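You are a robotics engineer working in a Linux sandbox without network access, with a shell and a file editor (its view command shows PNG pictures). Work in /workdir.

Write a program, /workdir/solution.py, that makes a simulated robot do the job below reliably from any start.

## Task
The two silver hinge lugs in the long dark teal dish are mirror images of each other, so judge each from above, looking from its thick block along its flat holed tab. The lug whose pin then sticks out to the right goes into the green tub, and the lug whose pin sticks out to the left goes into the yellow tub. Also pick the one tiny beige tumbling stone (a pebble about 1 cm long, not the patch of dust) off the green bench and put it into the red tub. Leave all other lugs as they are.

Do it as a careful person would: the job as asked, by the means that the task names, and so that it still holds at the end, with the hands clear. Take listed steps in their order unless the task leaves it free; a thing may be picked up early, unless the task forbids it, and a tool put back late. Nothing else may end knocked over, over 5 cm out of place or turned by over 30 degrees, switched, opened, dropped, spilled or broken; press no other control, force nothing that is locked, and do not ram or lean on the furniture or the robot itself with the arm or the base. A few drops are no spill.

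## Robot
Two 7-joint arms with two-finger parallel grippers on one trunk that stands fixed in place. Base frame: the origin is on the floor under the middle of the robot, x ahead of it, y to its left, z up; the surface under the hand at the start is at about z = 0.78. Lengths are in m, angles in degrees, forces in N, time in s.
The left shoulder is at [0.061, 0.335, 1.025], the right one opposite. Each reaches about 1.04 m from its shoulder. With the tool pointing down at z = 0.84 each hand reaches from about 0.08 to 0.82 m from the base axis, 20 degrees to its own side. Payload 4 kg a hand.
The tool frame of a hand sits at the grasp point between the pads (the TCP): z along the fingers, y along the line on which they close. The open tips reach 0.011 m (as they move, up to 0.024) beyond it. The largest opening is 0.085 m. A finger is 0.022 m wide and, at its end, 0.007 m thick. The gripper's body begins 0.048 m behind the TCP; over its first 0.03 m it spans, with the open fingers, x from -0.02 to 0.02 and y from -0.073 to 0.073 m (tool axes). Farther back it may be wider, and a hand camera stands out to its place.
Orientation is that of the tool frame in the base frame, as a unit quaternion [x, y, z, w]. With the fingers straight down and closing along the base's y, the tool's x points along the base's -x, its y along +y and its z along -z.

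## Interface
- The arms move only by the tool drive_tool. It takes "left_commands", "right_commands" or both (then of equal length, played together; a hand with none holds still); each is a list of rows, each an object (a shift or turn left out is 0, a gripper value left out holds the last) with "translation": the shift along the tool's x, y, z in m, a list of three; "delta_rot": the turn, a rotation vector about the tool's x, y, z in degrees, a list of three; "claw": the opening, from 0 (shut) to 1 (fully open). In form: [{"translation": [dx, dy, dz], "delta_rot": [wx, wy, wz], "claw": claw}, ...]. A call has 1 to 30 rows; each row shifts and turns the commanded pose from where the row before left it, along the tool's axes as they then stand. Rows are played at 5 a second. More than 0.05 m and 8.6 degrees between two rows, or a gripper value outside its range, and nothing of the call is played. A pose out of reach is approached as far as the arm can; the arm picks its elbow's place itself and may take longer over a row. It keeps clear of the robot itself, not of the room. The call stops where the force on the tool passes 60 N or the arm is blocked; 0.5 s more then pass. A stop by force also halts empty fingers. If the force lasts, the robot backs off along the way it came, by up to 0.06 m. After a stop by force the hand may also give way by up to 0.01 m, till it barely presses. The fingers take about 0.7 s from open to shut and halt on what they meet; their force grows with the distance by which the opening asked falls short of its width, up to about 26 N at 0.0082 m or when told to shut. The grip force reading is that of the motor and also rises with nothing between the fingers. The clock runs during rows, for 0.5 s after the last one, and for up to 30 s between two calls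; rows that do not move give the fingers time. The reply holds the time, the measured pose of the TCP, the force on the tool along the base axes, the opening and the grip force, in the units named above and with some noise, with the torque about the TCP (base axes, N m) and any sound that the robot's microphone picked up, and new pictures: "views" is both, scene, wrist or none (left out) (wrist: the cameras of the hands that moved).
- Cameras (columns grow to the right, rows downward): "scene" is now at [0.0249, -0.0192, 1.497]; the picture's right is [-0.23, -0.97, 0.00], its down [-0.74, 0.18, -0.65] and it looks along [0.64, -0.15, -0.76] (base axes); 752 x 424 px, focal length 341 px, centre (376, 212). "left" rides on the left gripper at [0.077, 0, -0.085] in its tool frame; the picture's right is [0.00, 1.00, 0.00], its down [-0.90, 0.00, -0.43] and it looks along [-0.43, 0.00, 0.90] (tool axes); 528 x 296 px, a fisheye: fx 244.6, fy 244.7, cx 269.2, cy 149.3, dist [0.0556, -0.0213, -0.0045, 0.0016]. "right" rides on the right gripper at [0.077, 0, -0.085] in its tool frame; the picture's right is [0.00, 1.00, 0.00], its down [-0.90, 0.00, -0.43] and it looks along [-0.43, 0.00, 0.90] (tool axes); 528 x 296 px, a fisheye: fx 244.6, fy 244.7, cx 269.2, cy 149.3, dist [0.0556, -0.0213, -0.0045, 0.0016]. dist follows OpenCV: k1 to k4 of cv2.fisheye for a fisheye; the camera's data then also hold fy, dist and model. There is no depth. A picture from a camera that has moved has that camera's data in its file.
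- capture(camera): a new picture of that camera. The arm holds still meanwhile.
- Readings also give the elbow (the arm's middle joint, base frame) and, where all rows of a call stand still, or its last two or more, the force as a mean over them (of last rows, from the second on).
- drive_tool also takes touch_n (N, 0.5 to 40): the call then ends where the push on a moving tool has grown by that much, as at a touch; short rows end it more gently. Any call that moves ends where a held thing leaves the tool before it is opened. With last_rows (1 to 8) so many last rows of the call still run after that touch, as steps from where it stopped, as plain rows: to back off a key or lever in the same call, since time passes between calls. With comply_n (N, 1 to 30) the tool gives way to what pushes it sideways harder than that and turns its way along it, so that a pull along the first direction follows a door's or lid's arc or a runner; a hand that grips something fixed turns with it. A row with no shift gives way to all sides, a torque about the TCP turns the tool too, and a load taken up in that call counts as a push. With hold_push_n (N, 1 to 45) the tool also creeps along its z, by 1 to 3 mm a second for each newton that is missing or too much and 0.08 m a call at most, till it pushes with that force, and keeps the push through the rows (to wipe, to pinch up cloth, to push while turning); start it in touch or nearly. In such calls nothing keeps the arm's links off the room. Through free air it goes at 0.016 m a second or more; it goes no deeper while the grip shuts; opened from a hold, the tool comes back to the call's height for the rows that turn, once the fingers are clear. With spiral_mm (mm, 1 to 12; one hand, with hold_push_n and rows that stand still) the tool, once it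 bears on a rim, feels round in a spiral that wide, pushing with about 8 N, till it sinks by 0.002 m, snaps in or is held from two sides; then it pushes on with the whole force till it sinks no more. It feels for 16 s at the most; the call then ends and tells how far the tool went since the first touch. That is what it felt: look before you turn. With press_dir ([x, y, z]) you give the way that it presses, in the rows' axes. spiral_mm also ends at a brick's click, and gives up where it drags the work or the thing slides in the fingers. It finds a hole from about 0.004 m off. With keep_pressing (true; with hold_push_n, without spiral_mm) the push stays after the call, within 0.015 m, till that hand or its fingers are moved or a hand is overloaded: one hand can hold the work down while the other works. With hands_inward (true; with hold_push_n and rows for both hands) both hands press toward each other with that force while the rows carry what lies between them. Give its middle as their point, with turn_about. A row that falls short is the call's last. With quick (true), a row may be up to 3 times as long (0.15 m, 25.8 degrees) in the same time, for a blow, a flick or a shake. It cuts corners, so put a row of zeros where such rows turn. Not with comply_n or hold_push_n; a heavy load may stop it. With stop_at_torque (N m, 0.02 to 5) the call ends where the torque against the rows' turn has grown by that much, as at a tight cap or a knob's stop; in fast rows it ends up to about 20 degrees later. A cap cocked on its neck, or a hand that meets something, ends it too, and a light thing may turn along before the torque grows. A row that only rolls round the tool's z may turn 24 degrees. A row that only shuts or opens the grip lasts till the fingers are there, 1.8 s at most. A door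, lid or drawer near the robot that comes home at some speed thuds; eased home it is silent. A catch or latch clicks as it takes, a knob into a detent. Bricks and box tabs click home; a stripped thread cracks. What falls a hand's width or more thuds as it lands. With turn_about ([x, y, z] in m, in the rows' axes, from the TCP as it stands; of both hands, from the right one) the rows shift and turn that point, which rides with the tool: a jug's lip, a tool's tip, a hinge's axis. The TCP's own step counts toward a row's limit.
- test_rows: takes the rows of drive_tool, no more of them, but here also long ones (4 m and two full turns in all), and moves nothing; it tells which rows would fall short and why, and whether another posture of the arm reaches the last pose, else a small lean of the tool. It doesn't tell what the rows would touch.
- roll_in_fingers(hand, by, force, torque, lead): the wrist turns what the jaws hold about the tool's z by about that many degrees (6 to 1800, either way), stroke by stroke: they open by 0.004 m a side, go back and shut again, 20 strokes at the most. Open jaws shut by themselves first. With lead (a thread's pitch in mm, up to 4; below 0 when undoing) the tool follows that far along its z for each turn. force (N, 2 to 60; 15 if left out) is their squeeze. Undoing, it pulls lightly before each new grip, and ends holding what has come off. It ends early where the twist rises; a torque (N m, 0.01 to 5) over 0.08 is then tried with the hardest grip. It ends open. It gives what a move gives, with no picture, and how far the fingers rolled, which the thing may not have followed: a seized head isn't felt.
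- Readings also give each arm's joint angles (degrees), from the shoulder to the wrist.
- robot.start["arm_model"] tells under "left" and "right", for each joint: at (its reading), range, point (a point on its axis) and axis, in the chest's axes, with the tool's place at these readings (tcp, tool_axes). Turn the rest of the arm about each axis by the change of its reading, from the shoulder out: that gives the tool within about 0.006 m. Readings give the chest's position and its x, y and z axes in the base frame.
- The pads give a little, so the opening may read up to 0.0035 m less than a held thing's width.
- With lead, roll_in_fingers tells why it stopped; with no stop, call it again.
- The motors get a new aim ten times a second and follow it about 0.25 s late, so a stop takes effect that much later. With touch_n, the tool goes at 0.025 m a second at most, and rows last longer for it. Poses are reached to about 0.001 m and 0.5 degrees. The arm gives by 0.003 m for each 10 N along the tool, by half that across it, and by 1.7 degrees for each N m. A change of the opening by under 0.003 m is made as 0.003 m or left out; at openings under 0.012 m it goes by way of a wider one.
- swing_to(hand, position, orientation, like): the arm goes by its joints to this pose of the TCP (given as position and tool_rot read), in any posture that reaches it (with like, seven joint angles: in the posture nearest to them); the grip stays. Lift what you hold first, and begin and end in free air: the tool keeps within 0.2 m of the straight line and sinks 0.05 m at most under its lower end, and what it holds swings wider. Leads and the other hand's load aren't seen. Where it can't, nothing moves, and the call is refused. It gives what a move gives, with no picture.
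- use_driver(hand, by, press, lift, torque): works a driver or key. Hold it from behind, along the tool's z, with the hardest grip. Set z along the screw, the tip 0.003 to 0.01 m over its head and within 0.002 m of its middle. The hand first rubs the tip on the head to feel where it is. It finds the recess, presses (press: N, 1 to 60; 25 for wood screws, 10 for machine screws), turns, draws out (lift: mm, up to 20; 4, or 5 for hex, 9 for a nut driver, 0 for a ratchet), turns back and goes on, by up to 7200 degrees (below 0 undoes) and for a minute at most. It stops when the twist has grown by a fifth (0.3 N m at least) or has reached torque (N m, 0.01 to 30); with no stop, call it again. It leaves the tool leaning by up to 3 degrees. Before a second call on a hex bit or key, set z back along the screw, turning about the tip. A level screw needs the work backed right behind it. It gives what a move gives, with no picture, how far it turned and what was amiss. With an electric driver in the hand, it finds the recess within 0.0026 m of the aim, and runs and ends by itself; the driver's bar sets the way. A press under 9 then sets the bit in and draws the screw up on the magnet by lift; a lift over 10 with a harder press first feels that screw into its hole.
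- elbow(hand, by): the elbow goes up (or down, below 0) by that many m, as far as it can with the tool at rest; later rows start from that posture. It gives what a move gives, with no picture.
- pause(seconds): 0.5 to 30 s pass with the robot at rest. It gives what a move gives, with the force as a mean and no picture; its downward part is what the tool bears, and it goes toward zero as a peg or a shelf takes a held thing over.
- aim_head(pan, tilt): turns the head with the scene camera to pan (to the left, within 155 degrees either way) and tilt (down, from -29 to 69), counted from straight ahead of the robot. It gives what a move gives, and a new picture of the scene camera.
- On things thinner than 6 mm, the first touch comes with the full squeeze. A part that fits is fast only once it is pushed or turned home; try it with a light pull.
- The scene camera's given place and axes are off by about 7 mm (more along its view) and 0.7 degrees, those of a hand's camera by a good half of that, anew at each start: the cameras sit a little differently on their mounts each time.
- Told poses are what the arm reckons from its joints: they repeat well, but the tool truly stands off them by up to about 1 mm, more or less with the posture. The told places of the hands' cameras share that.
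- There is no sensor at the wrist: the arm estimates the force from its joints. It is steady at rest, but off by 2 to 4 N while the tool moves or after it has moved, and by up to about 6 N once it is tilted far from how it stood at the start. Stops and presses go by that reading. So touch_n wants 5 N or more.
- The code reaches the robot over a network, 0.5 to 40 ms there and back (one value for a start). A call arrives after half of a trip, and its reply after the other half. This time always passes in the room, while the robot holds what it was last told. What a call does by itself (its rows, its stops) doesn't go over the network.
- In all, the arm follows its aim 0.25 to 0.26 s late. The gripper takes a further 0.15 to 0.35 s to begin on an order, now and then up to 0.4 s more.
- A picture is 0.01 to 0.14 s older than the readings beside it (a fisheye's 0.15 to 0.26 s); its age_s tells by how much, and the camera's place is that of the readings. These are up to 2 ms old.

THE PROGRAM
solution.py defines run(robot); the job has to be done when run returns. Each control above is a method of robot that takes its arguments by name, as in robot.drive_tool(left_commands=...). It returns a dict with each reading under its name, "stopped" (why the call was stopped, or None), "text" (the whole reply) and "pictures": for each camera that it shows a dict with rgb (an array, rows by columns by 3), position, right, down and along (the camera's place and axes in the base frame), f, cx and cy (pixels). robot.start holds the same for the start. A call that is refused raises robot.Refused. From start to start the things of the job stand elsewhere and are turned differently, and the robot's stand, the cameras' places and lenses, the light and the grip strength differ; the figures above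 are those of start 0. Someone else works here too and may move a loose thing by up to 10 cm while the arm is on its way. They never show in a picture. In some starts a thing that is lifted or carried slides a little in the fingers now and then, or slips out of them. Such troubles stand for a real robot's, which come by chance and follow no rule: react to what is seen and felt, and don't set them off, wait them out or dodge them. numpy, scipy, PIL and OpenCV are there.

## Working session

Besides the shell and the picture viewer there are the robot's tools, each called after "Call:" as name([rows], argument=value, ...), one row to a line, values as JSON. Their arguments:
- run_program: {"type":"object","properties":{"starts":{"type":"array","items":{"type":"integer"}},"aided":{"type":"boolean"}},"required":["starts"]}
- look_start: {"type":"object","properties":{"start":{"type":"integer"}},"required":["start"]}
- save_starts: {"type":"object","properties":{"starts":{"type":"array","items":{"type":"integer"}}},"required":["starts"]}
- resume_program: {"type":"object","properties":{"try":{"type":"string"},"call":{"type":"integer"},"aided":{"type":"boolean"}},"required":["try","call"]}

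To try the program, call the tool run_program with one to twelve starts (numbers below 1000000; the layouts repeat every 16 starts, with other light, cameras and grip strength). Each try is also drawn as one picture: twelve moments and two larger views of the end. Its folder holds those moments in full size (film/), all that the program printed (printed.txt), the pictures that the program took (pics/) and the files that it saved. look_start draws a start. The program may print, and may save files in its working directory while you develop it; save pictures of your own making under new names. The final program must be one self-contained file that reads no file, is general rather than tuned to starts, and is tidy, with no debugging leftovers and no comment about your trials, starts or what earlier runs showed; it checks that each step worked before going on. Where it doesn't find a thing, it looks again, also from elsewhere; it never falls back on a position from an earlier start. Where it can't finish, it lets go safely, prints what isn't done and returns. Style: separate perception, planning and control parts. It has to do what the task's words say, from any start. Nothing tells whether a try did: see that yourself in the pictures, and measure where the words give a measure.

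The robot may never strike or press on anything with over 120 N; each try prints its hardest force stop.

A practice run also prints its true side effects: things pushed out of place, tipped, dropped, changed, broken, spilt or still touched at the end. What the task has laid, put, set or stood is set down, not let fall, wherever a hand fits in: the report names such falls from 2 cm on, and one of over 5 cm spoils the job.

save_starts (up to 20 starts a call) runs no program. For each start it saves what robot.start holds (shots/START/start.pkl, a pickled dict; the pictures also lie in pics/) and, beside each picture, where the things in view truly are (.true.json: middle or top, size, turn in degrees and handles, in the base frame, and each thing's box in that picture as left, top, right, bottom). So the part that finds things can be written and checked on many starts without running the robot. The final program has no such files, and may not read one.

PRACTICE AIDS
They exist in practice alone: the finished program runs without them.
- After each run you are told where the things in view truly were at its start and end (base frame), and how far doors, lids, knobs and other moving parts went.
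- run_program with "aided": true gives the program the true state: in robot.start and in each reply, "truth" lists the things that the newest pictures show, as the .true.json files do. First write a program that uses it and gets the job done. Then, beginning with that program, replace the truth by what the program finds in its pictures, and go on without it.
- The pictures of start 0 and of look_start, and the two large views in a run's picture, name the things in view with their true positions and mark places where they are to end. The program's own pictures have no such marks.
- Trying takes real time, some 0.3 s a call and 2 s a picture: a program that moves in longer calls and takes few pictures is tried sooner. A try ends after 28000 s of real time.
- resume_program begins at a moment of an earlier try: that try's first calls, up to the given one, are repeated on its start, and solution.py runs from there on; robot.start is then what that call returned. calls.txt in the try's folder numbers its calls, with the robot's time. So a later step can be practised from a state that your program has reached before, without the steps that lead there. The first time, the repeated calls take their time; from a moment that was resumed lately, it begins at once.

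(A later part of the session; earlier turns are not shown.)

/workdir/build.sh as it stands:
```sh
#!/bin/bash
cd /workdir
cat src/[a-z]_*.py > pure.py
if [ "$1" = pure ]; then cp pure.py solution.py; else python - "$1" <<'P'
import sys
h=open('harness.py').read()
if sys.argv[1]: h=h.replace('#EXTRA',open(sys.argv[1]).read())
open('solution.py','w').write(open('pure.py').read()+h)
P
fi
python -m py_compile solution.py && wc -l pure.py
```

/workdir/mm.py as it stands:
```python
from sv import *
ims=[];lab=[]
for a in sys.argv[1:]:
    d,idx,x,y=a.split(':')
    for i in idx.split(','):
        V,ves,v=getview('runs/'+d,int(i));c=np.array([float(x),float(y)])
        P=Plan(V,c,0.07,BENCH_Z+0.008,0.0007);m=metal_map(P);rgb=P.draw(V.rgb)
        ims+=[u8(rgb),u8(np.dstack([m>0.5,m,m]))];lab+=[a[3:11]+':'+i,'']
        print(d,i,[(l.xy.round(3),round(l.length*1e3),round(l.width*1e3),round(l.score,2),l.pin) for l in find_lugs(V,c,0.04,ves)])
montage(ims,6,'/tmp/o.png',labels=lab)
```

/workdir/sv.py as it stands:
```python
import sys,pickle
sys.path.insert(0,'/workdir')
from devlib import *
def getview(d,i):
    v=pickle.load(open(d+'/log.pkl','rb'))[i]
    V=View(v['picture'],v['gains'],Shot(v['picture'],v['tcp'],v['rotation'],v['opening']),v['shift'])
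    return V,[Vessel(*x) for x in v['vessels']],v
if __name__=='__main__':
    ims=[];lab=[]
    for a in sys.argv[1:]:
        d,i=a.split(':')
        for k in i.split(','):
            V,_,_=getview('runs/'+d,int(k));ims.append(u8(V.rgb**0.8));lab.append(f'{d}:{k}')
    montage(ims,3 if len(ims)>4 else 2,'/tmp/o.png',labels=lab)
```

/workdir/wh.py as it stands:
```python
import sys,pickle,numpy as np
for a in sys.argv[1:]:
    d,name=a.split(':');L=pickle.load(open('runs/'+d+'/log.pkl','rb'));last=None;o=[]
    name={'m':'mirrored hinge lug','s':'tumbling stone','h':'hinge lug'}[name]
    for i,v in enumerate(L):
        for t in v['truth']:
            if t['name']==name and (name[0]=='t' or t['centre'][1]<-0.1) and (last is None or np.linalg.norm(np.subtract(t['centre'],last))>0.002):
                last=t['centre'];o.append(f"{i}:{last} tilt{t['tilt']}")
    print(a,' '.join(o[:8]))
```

Call:
run_program(starts=[65,67,69,70,73,76,77,79], aided=true)

```text
start 65: the program ran to its end; ended at 195 s after 159 calls; force stops 0; side effects: none; picture: runs/020_start65/film.png
truly, at the start (base frame, m): hinge lug middle [0.605, -0.27, 0.792], turned -90.0 degrees; good tub middle [0.77, -0.13, 0.807], turned -90.0 degrees; mirrored hinge lug middle [0.615, -0.33, 0.792], turned -90.0 degrees; mirror tub middle [0.79, -0.352, 0.807], turned 80.0 degrees; scrap tub middle [0.575, 0.17, 0.807], turned -90.0 degrees; dark teal weighing dish middle [0.61, -0.29, 0.802], turned -90.0 degrees; hinge lug middle [0.675, 0.098, 0.798], turned -35.0 degrees; hinge lug middle [0.679, 0.08, 0.793], turned -19.0 degrees; hinge lug middle [0.69, 0.037, 0.808], turned 80.0 degrees; hinge lug middle [0.676, 0.11, 0.788], turned -56.0 degrees; hinge lug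 middle [0.689, 0.068, 0.8], turned 131.0 degrees; hinge lug middle [0.686, 0.068, 0.79], turned -140.0 degrees; hinge lug middle [0.689, 0.133, 0.794], turned -132.0 degrees; hinge lug middle [0.688, 0.011, 0.808], turned 158.0 degrees; hinge lug middle [0.68, 0.026, 0.781], turned 114.0 degrees; hinge lug middle [0.707, 0.082, 0.808], turned 140.0 degrees
truly, at the end (base frame, m): good tub middle [0.77, -0.13, 0.807], turned -90.0 degrees; mirror tub middle [0.79, -0.352, 0.807], turned 80.0 degrees; tumbling stone middle [0.571, 0.169, 0.787], turned 34.0 degrees; scrap tub middle [0.575, 0.17, 0.807], turned -90.0 degrees; hinge lug middle [0.603, 0.391, 0.799], turned -160.0 degrees; hinge lug middle [0.58, 0.388, 0.788], turned 67.0 degrees; hinge lug middle [0.574, 0.468, 0.788], turned -108.0 degrees; hinge lug middle [0.584, 0.397, 0.792], turned -84.0 degrees; hinge lug middle [0.591, 0.421, 0.794], turned 119.0 degrees; hinge lug middle [0.588, 0.383, 0.794], turned 135.0 degrees; hinge lug middle [0.617, 0.407, 0.807], turned 88.0 degrees; hinge lug middle [0.599, 0.448, 0.79], turned 70.0 degrees; hinge lug middle [0.606, 0.413, 0.788], turned 98.0 degrees; hinge lug middle [0.599, 0.477, 0.79], turned 64.0 degrees; hinge lug middle [0.615, 0.378, 0.79], turned -74.0 degrees; hinge lug middle [0.627, 0.398, 0.793], turned 38.0 degrees
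truly, parts that move: count key slides from 0 (shut) to 5 (open) mm: -0 at the start, -0 to -0 on the way, -0 at the end; reset key slides from 0 (shut) to 5 (open) mm: -0 at the start, -0 to -0 on the way, -0 at the end
the lug with its pin to the right: it slipped out of the fingers
the lug with its pin to the left: it slipped out of the fingers
the stone: it slipped out of the fingers
Done: the lug with its pin to the right into the green tub
Done: the lug with its pin to the left into the yellow tub
Done: the stone into the red tub

start 67: the program ran to its end; ended at 213 s after 180 calls; force stops 0; side effects: none; picture: runs/020_start67/film.png
truly, at the start (base frame, m): hinge lug middle [0.605, -0.22, 0.792], turned -90.0 degrees; good tub middle [0.77, -0.08, 0.807], turned -90.0 degrees; mirrored hinge lug middle [0.615, -0.28, 0.792], turned -90.0 degrees; mirror tub middle [0.766, -0.304, 0.807], turned -127.0 degrees; scrap tub middle [0.575, 0.22, 0.807], turned -90.0 degrees; hinge lug middle [0.69, 0.087, 0.808], turned 80.0 degrees; dark teal weighing dish middle [0.61, -0.24, 0.802], turned -90.0 degrees; hinge lug middle [0.679, 0.13, 0.793], turned -19.0 degrees; hinge lug middle [0.675, 0.148, 0.798], turned -35.0 degrees; hinge lug middle [0.688, 0.061, 0.808], turned 158.0 degrees; hinge lug middle [0.689, 0.118, 0.8], turned 131.0 degrees; hinge lug middle [0.68, 0.077, 0.781], turned 114.0 degrees; hinge lug middle [0.694, 0.064, 0.802], turned 34.0 degrees; hinge lug middle [0.676, 0.16, 0.788], turned -56.0 degrees; hinge lug middle [0.712, 0.095, 0.803], turned 97.0 degrees; hinge lug middle [0.686, 0.118, 0.79], turned -140.0 degrees
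truly, at the end (base frame, m): hinge lug middle [0.778, -0.088, 0.792], turned -94.0 degrees; good tub middle [0.77, -0.08, 0.807], turned -90.0 degrees; mirrored hinge lug middle [0.759, -0.298, 0.786], turned 112.0 degrees; mirror tub middle [0.766, -0.304, 0.807], turned -127.0 degrees; tumbling stone middle [0.571, 0.212, 0.787], turned 161.0 degrees; scrap tub middle [0.575, 0.22, 0.807], turned -90.0 degrees; hinge lug middle [0.603, 0.441, 0.799], turned -160.0 degrees; hinge lug middle [0.58, 0.438, 0.788], turned 67.0 degrees; hinge lug middle [0.584, 0.447, 0.792], turned -84.0 degrees; hinge lug middle [0.588, 0.433, 0.794], turned 135.0 degrees; hinge lug middle [0.591, 0.472, 0.794], turned 119.0 degrees; hinge lug middle [0.617, 0.457, 0.807], turned 88.0 degrees; hinge lug middle [0.574, 0.518, 0.788], turned -108.0 degrees; hinge lug middle [0.606, 0.463, 0.788], turned 98.0 degrees; hinge lug middle [0.615, 0.429, 0.79], turned -74.0 degrees; hinge lug middle [0.599, 0.498, 0.79], turned 70.0 degrees
truly, parts that move: count key slides from 0 (shut) to 5 (open) mm: -0 at the start, -0 to -0 on the way, -0 at the end; reset key slides from 0 (shut) to 5 (open) mm: -0 at the start, -0 to -0 on the way, -0 at the end
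the lug with its pin to the right: it slipped out of the fingers
the lug with its pin to the left: it slipped out of the fingers
the stone: it slipped out of the fingers
Done: the lug with its pin to the right into the green tub
Done: the lug with its pin to the left into the yellow tub
Done: the stone into the red tub

start 69: the program ran to its end; ended at 235 s after 194 calls; force stops 0; side effects: none; picture: runs/020_start69/film.png
truly, at the start (base frame, m): hinge lug middle [0.555, -0.22, 0.792], turned -90.0 degrees; good tub middle [0.72, -0.08, 0.807], turned -90.0 degrees; mirrored hinge lug middle [0.565, -0.28, 0.792], turned -90.0 degrees; mirror tub middle [0.724, -0.293, 0.807], turned 155.0 degrees; scrap tub middle [0.525, 0.22, 0.807], turned -90.0 degrees; dark teal weighing dish middle [0.56, -0.24, 0.802], turned -90.0 degrees; hinge lug middle [0.625, 0.148, 0.798], turned -35.0 degrees; hinge lug middle [0.64, 0.087, 0.808], turned 80.0 degrees; hinge lug middle [0.629, 0.13, 0.793], turned -19.0 degrees; hinge lug middle [0.639, 0.118, 0.8], turned 131.0 degrees; hinge lug middle [0.626, 0.16, 0.788], turned -56.0 degrees; hinge lug middle [0.638, 0.061, 0.808], turned 158.0 degrees; hinge lug middle [0.636, 0.118, 0.79], turned -140.0 degrees; hinge lug middle [0.657, 0.132, 0.808], turned 140.0 degrees; hinge lug middle [0.63, 0.076, 0.781], turned 114.0 degrees; hinge lug middle [0.662, 0.095, 0.803], turned 97.0 degrees
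truly, at the end (base frame, m): hinge lug middle [0.704, -0.08, 0.798], turned 33.0 degrees; good tub middle [0.72, -0.08, 0.807], turned -90.0 degrees; mirrored hinge lug middle [0.722, -0.29, 0.794], turned -98.0 degrees; mirror tub middle [0.724, -0.293, 0.807], turned 155.0 degrees; tumbling stone middle [0.526, 0.219, 0.787], turned -28.0 degrees; scrap tub middle [0.525, 0.22, 0.807], turned -90.0 degrees; hinge lug middle [0.553, 0.441, 0.799], turned -160.0 degrees; hinge lug middle [0.53, 0.438, 0.788], turned 67.0 degrees; hinge lug middle [0.534, 0.447, 0.792], turned -84.0 degrees; hinge lug middle [0.538, 0.433, 0.794], turned 135.0 degrees; hinge lug middle [0.567, 0.457, 0.807], turned 88.0 degrees; hinge lug middle [0.541, 0.471, 0.794], turned 119.0 degrees; hinge lug middle [0.577, 0.448, 0.793], turned 38.0 degrees; hinge lug middle [0.556, 0.463, 0.788], turned 98.0 degrees; hinge lug middle [0.565, 0.428, 0.79], turned -74.0 degrees; hinge lug middle [0.524, 0.518, 0.788], turned -108.0 degrees
truly, parts that move: count key slides from 0 (shut) to 5 (open) mm: -0 at the start, -0 to -0 on the way, -0 at the end
the lug with its pin to the right: it slipped out of the fingers
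the lug with its pin to the left: it slipped out of the fingers
the stone: it slipped out of the fingers
the stone: the fingers shut to 0 mm, which is no good grip
Done: the lug with its pin to the right into the green tub
Done: the lug with its pin to the left into the yellow tub
Done: the stone into the red tub

start 70: the program ran to its end; ended at 561 s after 565 calls; force stops 0; side effects: lug mirror was dropped, not set down; stone was dropped, not set down; mirrored hinge lug was let fall 6 cm into its place; tumbling stone was let fall 8 cm into its place; picture: runs/020_start70/film.png
truly, at the start (base frame, m): hinge lug middle [0.605, -0.27, 0.792], turned -90.0 degrees; good tub middle [0.77, -0.13, 0.807], turned -90.0 degrees; mirrored hinge lug middle [0.615, -0.33, 0.792], turned -90.0 degrees; mirror tub middle [0.766, -0.336, 0.807], turned -66.0 degrees; scrap tub middle [0.575, 0.17, 0.807], turned -90.0 degrees; dark teal weighing dish middle [0.61, -0.29, 0.802], turned -90.0 degrees
truly, at the end (base frame, m): hinge lug middle [0.762, -0.13, 0.798], turned -68.0 degrees; good tub middle [0.77, -0.13, 0.807], turned -90.0 degrees; mirrored hinge lug middle [0.761, -0.287, 0.798], turned 103.0 degrees; mirror tub middle [0.766, -0.336, 0.807], turned -66.0 degrees; scrap tub middle [0.575, 0.17, 0.807], turned -90.0 degrees; hinge lug middle [0.603, 0.391, 0.799], turned -159.0 degrees; hinge lug middle [0.58, 0.388, 0.788], turned 67.0 degrees; hinge lug middle [0.584, 0.397, 0.792], turned -84.0 degrees; hinge lug middle [0.574, 0.468, 0.788], turned -108.0 degrees; hinge lug middle [0.591, 0.422, 0.794], turned 120.0 degrees; hinge lug middle [0.588, 0.383, 0.794], turned 135.0 degrees; hinge lug middle [0.617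, 0.407, 0.807], turned 88.0 degrees; hinge lug middle [0.599, 0.448, 0.79], turned 70.0 degrees; hinge lug middle [0.606, 0.413, 0.788], turned 98.0 degrees; hinge lug middle [0.599, 0.477, 0.79], turned 64.0 degrees; hinge lug middle [0.615, 0.379, 0.79], turned -74.0 degrees
truly, parts that move: count key slides from 0 (shut) to 5 (open) mm: -0 at the start, -0 to -0 on the way, -0 at the end; reset key slides from 0 (shut) to 5 (open) mm: -0 at the start, -0 to -0 on the way, -0 at the end
the lug with its pin to the right: it slipped out of the fingers
the lug with its pin to the left: it slipped out of the fingers
the stone: it slipped out of the fingers
the stone: it was not found
the stone: it was not found
the stone: it was not found
the stone: it was not found
the stone: it was not found
the stone: it was not found
the stone: it was not found
Done: the lug with its pin to the right into the green tub
Done: the lug with its pin to the left into the yellow tub
NOT DONE: the stone into the red tub

start 73: the program ran to its end; ended at 246 s after 199 calls; force stops 0; side effects: none; picture: runs/020_start73/film.png
truly, at the start (base frame, m): hinge lug middle [0.555, -0.22, 0.792], turned -90.0 degrees; good tub middle [0.72, -0.08, 0.807], turned -90.0 degrees; mirrored hinge lug middle [0.565, -0.28, 0.792], turned -90.0 degrees; mirror tub middle [0.72, -0.26, 0.807], turned -90.0 degrees; scrap tub middle [0.525, 0.22, 0.807], turned -90.0 degrees; dark teal weighing dish middle [0.56, -0.24, 0.802], turned -90.0 degrees; hinge lug middle [0.625, 0.148, 0.798], turned -35.0 degrees; hinge lug middle [0.629, 0.13, 0.793], turned -19.0 degrees; hinge lug middle [0.626, 0.16, 0.788], turned -56.0 degrees; hinge lug middle [0.639,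 0.118, 0.8], turned 131.0 degrees; hinge lug middle [0.64, 0.087, 0.808], turned 80.0 degrees; hinge lug middle [0.639, 0.183, 0.794], turned -132.0 degrees; hinge lug middle [0.651, 0.16, 0.796], turned 23.0 degrees; hinge lug middle [0.657, 0.132, 0.808], turned 140.0 degrees; hinge lug middle [0.663, 0.159, 0.793], turned 137.0 degrees; hinge lug middle [0.636, 0.118, 0.79], turned -140.0 degrees
truly, at the end (base frame, m): hinge lug middle [0.728, -0.042, 0.792], turned 76.0 degrees; good tub middle [0.718, -0.048, 0.807], turned -92.0 degrees; mirrored hinge lug middle [0.727, -0.258, 0.794], turned 171.0 degrees; mirror tub middle [0.72, -0.262, 0.807], turned -89.0 degrees; tumbling stone middle [0.529, 0.219, 0.787], turned -50.0 degrees; scrap tub middle [0.525, 0.22, 0.807], turned -90.0 degrees; hinge lug middle [0.553, 0.441, 0.799], turned -160.0 degrees; hinge lug middle [0.53, 0.438, 0.788], turned 67.0 degrees; hinge lug middle [0.534, 0.447, 0.792], turned -84.0 degrees; hinge lug middle [0.538, 0.433, 0.794], turned 135.0 degrees; hinge lug middle [0.567, 0.457, 0.807], turned 88.0 degrees; hinge lug middle [0.541, 0.472, 0.794], turned 119.0 degrees; hinge lug middle [0.577, 0.448, 0.793], turned 38.0 degrees; hinge lug middle [0.556, 0.463, 0.788], turned 98.0 degrees; hinge lug middle [0.565, 0.429, 0.79], turned -74.0 degrees; hinge lug middle [0.524, 0.518, 0.788], turned -108.0 degrees
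the lug with its pin to the right: it slipped out of the fingers
the lug with its pin to the right: it lay too close to the green tub, which was drawn aside
the lug with its pin to the left: it slipped out of the fingers
the stone: it slipped out of the fingers
Done: the lug with its pin to the right into the green tub
Done: the lug with its pin to the left into the yellow tub
Done: the stone into the red tub

start 76: the program ran to its end; ended at 234 s after 200 calls; force stops 0; side effects: none; picture: runs/020_start76/film.png
truly, at the start (base frame, m): hinge lug middle [0.605, -0.27, 0.792], turned -90.0 degrees; good tub middle [0.77, -0.13, 0.807], turned -90.0 degrees; mirrored hinge lug middle [0.615, -0.33, 0.792], turned -90.0 degrees; mirror tub middle [0.79, -0.357, 0.807], turned 45.0 degrees; scrap tub middle [0.575, 0.17, 0.807], turned -90.0 degrees; dark teal weighing dish middle [0.61, -0.29, 0.802], turned -90.0 degrees
truly, at the end (base frame, m): hinge lug middle [0.76, -0.131, 0.786], turned 78.0 degrees; good tub middle [0.77, -0.13, 0.807], turned -90.0 degrees; mirrored hinge lug middle [0.798, -0.354, 0.792], turned 129.0 degrees; mirror tub middle [0.79, -0.357, 0.807], turned 45.0 degrees; tumbling stone middle [0.572, 0.171, 0.787], turned -1.0 degrees; scrap tub middle [0.575, 0.17, 0.807], turned -90.0 degrees; hinge lug middle [0.603, 0.391, 0.799], turned -160.0 degrees; hinge lug middle [0.58, 0.388, 0.788], turned 67.0 degrees; hinge lug middle [0.574, 0.468, 0.788], turned -108.0 degrees; hinge lug middle [0.584, 0.397, 0.792], turned -84.0 degrees; hinge lug middle [0.591, 0.422, 0.794], turned 119.0 degrees; hinge lug middle [0.588, 0.383, 0.794], turned 135.0 degrees; hinge lug middle [0.617, 0.407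, 0.807], turned 88.0 degrees; hinge lug middle [0.599, 0.448, 0.79], turned 70.0 degrees; hinge lug middle [0.606, 0.413, 0.788], turned 98.0 degrees; hinge lug middle [0.599, 0.477, 0.79], turned 64.0 degrees
truly, parts that move: count key slides from 0 (shut) to 5 (open) mm: -0 at the start, -0 to -0 on the way, -0 at the end; reset key slides from 0 (shut) to 5 (open) mm: -0 at the start, -0 to -0 on the way, -0 at the end
the lug with its pin to the right: it slipped out of the fingers
the lug with its pin to the right: the fingers shut to 30 mm, which is no good grip
the lug with its pin to the left: it slipped out of the fingers
the lug with its pin to the left: the right hand has no clear way to the part
the stone: it slipped out of the fingers
Done: the lug with its pin to the right into the green tub
Done: the lug with its pin to the left into the yellow tub
Done: the stone into the red tub

start 77: the program ran to its end; ended at 388 s after 397 calls; force stops 0; side effects: lug tip was dropped, not set down; hinge lug was let fall 7 cm into its place; picture: runs/020_start77/film.png
truly, at the start (base frame, m): hinge lug middle [0.605, -0.22, 0.792], turned -90.0 degrees; good tub middle [0.77, -0.08, 0.807], turned -90.0 degrees; mirrored hinge lug middle [0.615, -0.28, 0.792], turned -90.0 degrees; mirror tub middle [0.768, -0.371, 0.807], turned 121.0 degrees; scrap tub middle [0.575, 0.22, 0.807], turned -90.0 degrees; dark teal weighing dish middle [0.61, -0.24, 0.802], turned -90.0 degrees; hinge lug middle [0.69, 0.087, 0.808], turned 80.0 degrees; hinge lug middle [0.675, 0.148, 0.798], turned -35.0 degrees; hinge lug middle [0.679, 0.13, 0.793], turned -19.0 degrees; hinge lug middle [0.689, 0.118, 0.8], turned 131.0 degrees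; hinge lug middle [0.676, 0.16, 0.788], turned -56.0 degrees; hinge lug middle [0.688, 0.061, 0.808], turned 158.0 degrees; hinge lug middle [0.68, 0.076, 0.781], turned 114.0 degrees; hinge lug middle [0.686, 0.118, 0.79], turned -140.0 degrees; hinge lug middle [0.694, 0.064, 0.802], turned 34.0 degrees; hinge lug middle [0.707, 0.132, 0.808], turned 140.0 degrees
truly, at the end (base frame, m): hinge lug middle [0.589, -0.257, 0.792], turned 82.0 degrees; good tub middle [0.77, -0.08, 0.807], turned -90.0 degrees; mirrored hinge lug middle [0.601, -0.289, 0.792], turned -105.0 degrees; mirror tub middle [0.768, -0.371, 0.807], turned 121.0 degrees; tumbling stone middle [0.578, 0.218, 0.787], turned -161.0 degrees; scrap tub middle [0.575, 0.22, 0.807], turned -90.0 degrees; hinge lug middle [0.603, 0.441, 0.799], turned -160.0 degrees; hinge lug middle [0.58, 0.438, 0.788], turned 67.0 degrees; hinge lug middle [0.584, 0.447, 0.792], turned -84.0 degrees; hinge lug middle [0.588, 0.433, 0.794], turned 135.0 degrees; hinge lug middle [0.591, 0.471, 0.794], turned 122.0 degrees; hinge lug middle [0.617, 0.457, 0.807], turned 88.0 degrees; hinge lug middle [0.574, 0.518, 0.788], turned -108.0 degrees; hinge lug middle [0.606, 0.463, 0.788], turned 98.0 degrees; hinge lug middle [0.615, 0.428, 0.79], turned -74.0 degrees; hinge lug middle [0.599, 0.498, 0.79], turned 70.0 degrees
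truly, parts that move: count key slides from 0 (shut) to 5 (open) mm: -0 at the start, -0 to -0 on the way, -0 at the end; reset key slides from 0 (shut) to 5 (open) mm: -0 at the start, -0 to -0 on the way, -0 at the end
the lug with its pin to the right: it slipped out of the fingers
the lug with its pin to the right: it was not found
the lug with its pin to the right: it was not found
the lug with its pin to the right: the right hand has no clear way to the part
the lug with its pin to the right: it was not found
the lug with its pin to the right: it was not found
the lug with its pin to the right: it was not found
the lug with its pin to the right: it lay too close to the dish, which was drawn aside
the lug with its pin to the left: the right hand has no clear way to the part
the lug with its pin to the left: it was not found
the lug with its pin to the left: it was not found
the lug with its pin to the left: the right hand has no clear way to the part
the lug with its pin to the left: the right hand has no clear way to the part
the lug with its pin to the left: it was not found
the lug with its pin to the left: the right hand has no clear way to the part
the lug with its pin to the left: the right hand has no clear way to the part
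the stone: it slipped out of the fingers
NOT DONE: the lug with its pin to the right into the green tub
NOT DONE: the lug with its pin to the left into the yellow tub
Done: the stone into the red tub

start 79: the program ran to its end; ended at 193 s after 155 calls; force stops 0; side effects: none; picture: runs/020_start79/film.png
truly, at the start (base frame, m): hinge lug middle [0.605, -0.27, 0.792], turned -90.0 degrees; good tub middle [0.77, -0.13, 0.807], turned -90.0 degrees; mirrored hinge lug middle [0.615, -0.33, 0.792], turned -90.0 degrees; mirror tub middle [0.782, -0.413, 0.807], turned 140.0 degrees; scrap tub middle [0.575, 0.17, 0.807], turned -90.0 degrees; dark teal weighing dish middle [0.61, -0.29, 0.802], turned -90.0 degrees
truly, at the end (base frame, m): good tub middle [0.77, -0.13, 0.807], turned -90.0 degrees; mirrored hinge lug middle [0.79, -0.423, 0.792], turned -126.0 degrees; mirror tub middle [0.782, -0.413, 0.807], turned 140.0 degrees; tumbling stone middle [0.571, 0.169, 0.787], turned 179.0 degrees; scrap tub middle [0.575, 0.17, 0.807], turned -90.0 degrees; hinge lug middle [0.603, 0.391, 0.799], turned -160.0 degrees; hinge lug middle [0.58, 0.388, 0.788], turned 67.0 degrees; hinge lug middle [0.574, 0.468, 0.788], turned -108.0 degrees; hinge lug middle [0.584, 0.397, 0.792], turned -84.0 degrees; hinge lug middle [0.591, 0.421, 0.794], turned 119.0 degrees; hinge lug middle [0.588, 0.383, 0.794], turned 135.0 degrees; hinge lug middle [0.617, 0.407, 0.807], turned 88.0 degrees; hinge lug middle [0.599, 0.448, 0.79], turned 70.0 degrees; hinge lug middle [0.606, 0.413, 0.788], turned 98.0 degrees; hinge lug middle [0.599, 0.477, 0.79], turned 64.0 degrees; hinge lug middle [0.615, 0.378, 0.79], turned -74.0 degrees
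truly, parts that move: count key slides from 0 (shut) to 5 (open) mm: -0 at the start, -0 to -0 on the way, -0 at the end; reset key slides from 0 (shut) to 5 (open) mm: -0 at the start, -0 to -0 on the way, -0 at the end
the lug with its pin to the right: it slipped out of the fingers
the lug with its pin to the left: it slipped out of the fingers
the stone: it slipped out of the fingers
Done: the lug with its pin to the right into the green tub
Done: the lug with its pin to the left into the yellow tub
Done: the stone into the red tub
```

```bash
cd /workdir; python wh.py 020_start77:h 020_start77:m 020_start70:s | cut -c1-400; awk '/FORCED DROP/{n++} n==1' runs/020_start77/out.txt | grep -v "^  drive r [0-9]* None" | uniq | cut -c1-200 | awk '/^  test/{t++; if(t>1) next} !/^  test/{t=0} 1' | head -70
```

```text
020_start77:h 0:[0.605, -0.22, 0.792] tilt0 4:[0.619, -0.262, 0.792] tilt0 44:[0.589, -0.257, 0.792] tilt0
020_start77:m 0:[0.615, -0.28, 0.792] tilt0 4:[0.623, -0.296, 0.792] tilt0 44:[0.601, -0.289, 0.792] tilt0
020_start70:s 16:[0.601, 0.538, 0.783] tilt0 22:[0.595, 0.396, 0.784] tilt121
FORCED DROP 1
PRINT the lug with its pin to the right: it slipped out of the fingers
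VIEW 4 [ 0.666 -0.164] yaw 0 lean 3 dis (0.609 -0.238) 90 f0.93 d4 | gre (0.769 -0.081) 90 f0.82 d10 | yel (0.765 -0.371) 122 f0.88 d12
   found lug (0.6101 -0.2675 0.784) yaw 66 28x21 s0.90 right | lug (0.6212 -0.2851 0.784) yaw -117 28x21 s0.83 left
VIEW 5 [ 0.621 -0.293] yaw 0 lean 0 dis (0.608 -0.241) 89 f0.91 d4 | gre (0.769 -0.076) 88 f0.85 d30
   found 
VIEW 6 [ 0.592 -0.058] yaw -10 lean 0 dis (0.608 -0.236) 90 f0.94 d8 | gre (0.775 -0.068) 159 f0.42 d35
   found 
VIEW 7 [ 0.741 -0.271] yaw 5 lean 9 gre (0.769 -0.079) 92 f0.85 d11 | yel (0.762 -0.369) 122 f0.90 d6
   found 
VIEW 8 [ 0.773 -0.09 ] yaw -55 lean 15 dis (0.611 -0.236) 89 f0.93 d7 | gre (0.770 -0.080) 90 f0.79 d8
   found lug (0.6113 -0.2660 0.784) yaw 64 28x21 s0.87 right | lug (0.6223 -0.2847 0.784) yaw -116 28x21 s0.77 left
VIEW 9 [ 0.622 -0.292] yaw -55 lean 0 dis (0.610 -0.239) 90 f0.91 d3
   found 
VIEW 10 [ 0.56  -0.239] yaw -55 lean 0 dis (0.609 -0.239) 90 f0.92 d4
   found 
PRINT the lug with its pin to the right: it was not found
VIEW 11 [ 0.666 -0.164] yaw -15 lean 3 dis (0.609 -0.237) 90 f0.94 d4 | gre (0.770 -0.077) 90 f0.87 d8 | yel (0.766 -0.370) 123 f0.83 d13
   found 
VIEW 12 [ 0.544 -0.12 ] yaw -5 lean 0 dis (0.606 -0.237) 90 f0.93 d7
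   found 
VIEW 13 [ 0.788 -0.209] yaw 10 lean 15 gre (0.770 -0.081) 87 f0.81 d11 | yel (0.766 -0.369) 121 f0.93 d8
   found 
VIEW 14 [ 0.711 -0.042] yaw -20 lean 12 dis (0.609 -0.234) 90 f0.94 d8 | gre (0.770 -0.077) 89 f0.84 d8
   found lug (0.6100 -0.2659 0.784) yaw 65 28x21 s0.90 right | lug (0.6210 -0.2843 0.784) yaw -115 28x21 s0.75 left
VIEW 15 [ 0.621 -0.292] yaw -20 lean 0 dis (0.609 -0.241) 90 f0.91 d4
   found 
VIEW 16 [ 0.622 -0.287] yaw -20 lean 0 dis (0.610 -0.241) 90 f0.92 d3 | gre (0.773 -0.080) 90 f0.87 d13 | yel (0.765 -0.374) 124 f0.48 d31
   found 
PRINT the lug with its pin to the right: it was not found
VIEW 17 [ 0.666 -0.164] yaw -15 lean 3 dis (0.610 -0.238) 90 f0.94 d4 | gre (0.771 -0.077) 91 f0.86 d8 | yel (0.765 -0.372) 122 f0.85 d13
   found lug (0.6106 -0.2674 0.784) yaw 66 28x21 s0.90 right | lug (0.6217 -0.2855 0.784) yaw -117 28x21 s0.86 left
VIEW 18 [ 0.621 -0.293] yaw -15 lean 0 dis (0.609 -0.241) 90 f0.91 d4
   found 
VIEW 19 [ 0.541 -0.198] yaw -75 lean 0 dis (0.609 -0.237) 90 f0.94 d5
   found 
VIEW 20 [ 0.792 -0.131] yaw -75 lean 15 dis (0.613 -0.236) 89 f0.92 d7 | gre (0.773 -0.085) 87 f0.86 d4
   found lug (0.6122 -0.2662 0.784) yaw 64 28x21 s0.87 right | lug (0.6236 -0.2846 0.784) yaw -116 28x21 s0.76 left
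VIEW 21 [ 0.623 -0.292] yaw -75 lean 0 dis (0.612 -0.239) 90 f0.87 d3
   found lug (0.6129 -0.2676 0.784) yaw 68 28x21 s0.93 right | lug (0.6239 -0.2853 0.784) yaw -117 28x21 s0.83 left
   plan_grasps 0
   plan_shifts []
PRINT the lug with its pin to the right: the right hand has no clear way to the part
VIEW 22 [ 0.624 -0.293] yaw -15 lean 0 dis (0.610 -0.241) 90 f0.93 d3 | gre (0.773 -0.079) 91 f0.88 d13 | yel (0.764 -0.373) 118 f0.53 d28
   found 
VIEW 23 [ 0.54  -0.392] yaw -40 lean 0 dis (0.609 -0.242) 90 f0.92 d6 | yel (0.753 -0.367) 48 f0.47 d35
   found lug (0.4984 -0.2869 0.780) yaw 62 20x10 s0.61 None
VIEW 24 [ 0.498 -0.287] yaw -40 lean 0 dis (0.611 -0.241) 91 f0.69 d20
   found 
VIEW 25 [ 0.707 -0.193] yaw -40 lean 6 dis (0.611 -0.239) 89 f0.94 d4 | gre (0.771 -0.082) 92 f0.81 d9 | yel (0.768 -0.378) 122 f0.41 d37
   found lug (0.6115 -0.2674 0.784) yaw 66 28x21 s0.89 right | lug (0.6223 -0.2853 0.784) yaw -116 28x21 s0.85 left
VIEW 26 [ 0.622 -0.293] yaw -40 lean 0 dis (0.610 -0.240) 90 f0.90 d3 | gre (0.770 -0.088) -22 f0.43 d44
   found 
VIEW 27 [ 0.524 -0.209] yaw -10 lean 0 dis (0.607 -0.239) 90 f0.90 d6
   found 
VIEW 28 [ 0.723 -0.376] yaw 5 lean 6 dis (0.611 -0.242) 90 f0.95 d6 | yel (0.763 -0.372) 121 f0.88 d5
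   found 
PRINT the lug with its pin to the right: it was not found
VIEW 29 [ 0.624 -0.293] yaw 0 lean 0 dis (0.610 -0.241) 90 f0.94 d4 | gre (0.773 -0.077) 90 f0.90 d14 | yel (0.763 -0.371) 120 f0.75 d14
   found 
VIEW 30 [ 0.612 -0.422] yaw -5 lean 0 dis (0.608 -0.244) 90 f0.93 d7 | yel (0.768 -0.369) 120 f0.73 d16
   found 
VIEW 31 [ 0.635 -0.163] yaw -5 lean 0 dis (0.609 -0.238) 90 f0.94 d4 | gre (0.769 -0.081) 92 f0.78 d12 | yel (0.765 -0.372) 122 f0.87 d13
   found lug (0.6103 -0.2671 0.784) yaw 65 28x21 s0.90 right | lug (0.6213 -0.2848 0.784) yaw -117 28x21 s0.83 left
VIEW 32 [ 0.621 -0.292] yaw -5 lean 0 dis (0.608 -0.241) 89 f0.90 d4 | gre (0.771 -0.077) 87 f0.89 d29
   found 
VIEW 33 [ 0.494 -0.281] yaw -5 lean 0 dis (0.611 -0.241) 91 f0.84 d7
   found 
VIEW 34 [ 0.753 -0.304] yaw -5 lean 9 gre (0.771 -0.077) 93 f0.85 d12 | yel (0.764 -0.369) 121 f0.88 d6
   found 
```

```bash
cd /workdir && python mm.py 020_start77:3,4,5,9,16,21:0.62:-0.275 020_start77:44,45,46:0.595:-0.275 | cut -c1-250
```

```text
020_start77 3 [(array([ 0.609, -0.271]), 28, 21, 0.97, 'left')]
020_start77 4 [(array([ 0.61 , -0.268]), 28, 21, 0.91, 'right'), (array([ 0.622, -0.285]), 28, 21, 0.83, 'left')]
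020_start77 5 []
020_start77 9 []
020_start77 16 []
020_start77 21 [(array([ 0.613, -0.267]), 28, 21, 0.93, 'right'), (array([ 0.624, -0.285]), 28, 21, 0.83, 'left')]
020_start77 44 []
020_start77 45 [(array([ 0.583, -0.265]), 28, 21, 0.93, 'right'), (array([ 0.598, -0.279]), 28, 21, 0.82, 'left')]
020_start77 46 []
```

View /tmp/o.png

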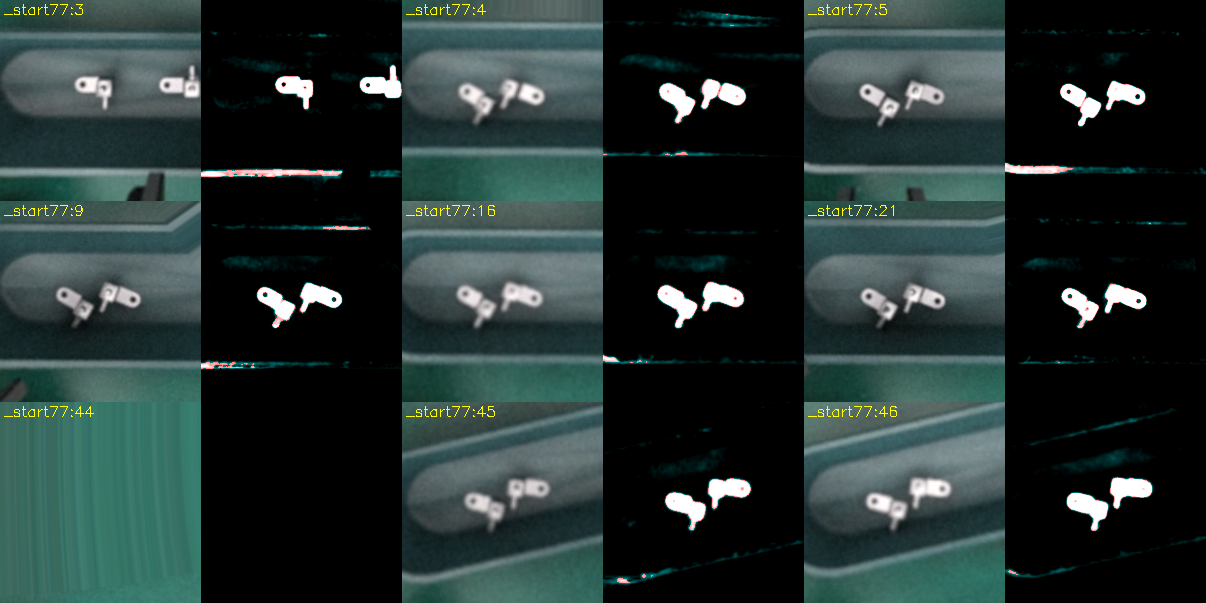

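```bash
cd /workdir && ./build.sh
```

```text
1327 pure.py
```

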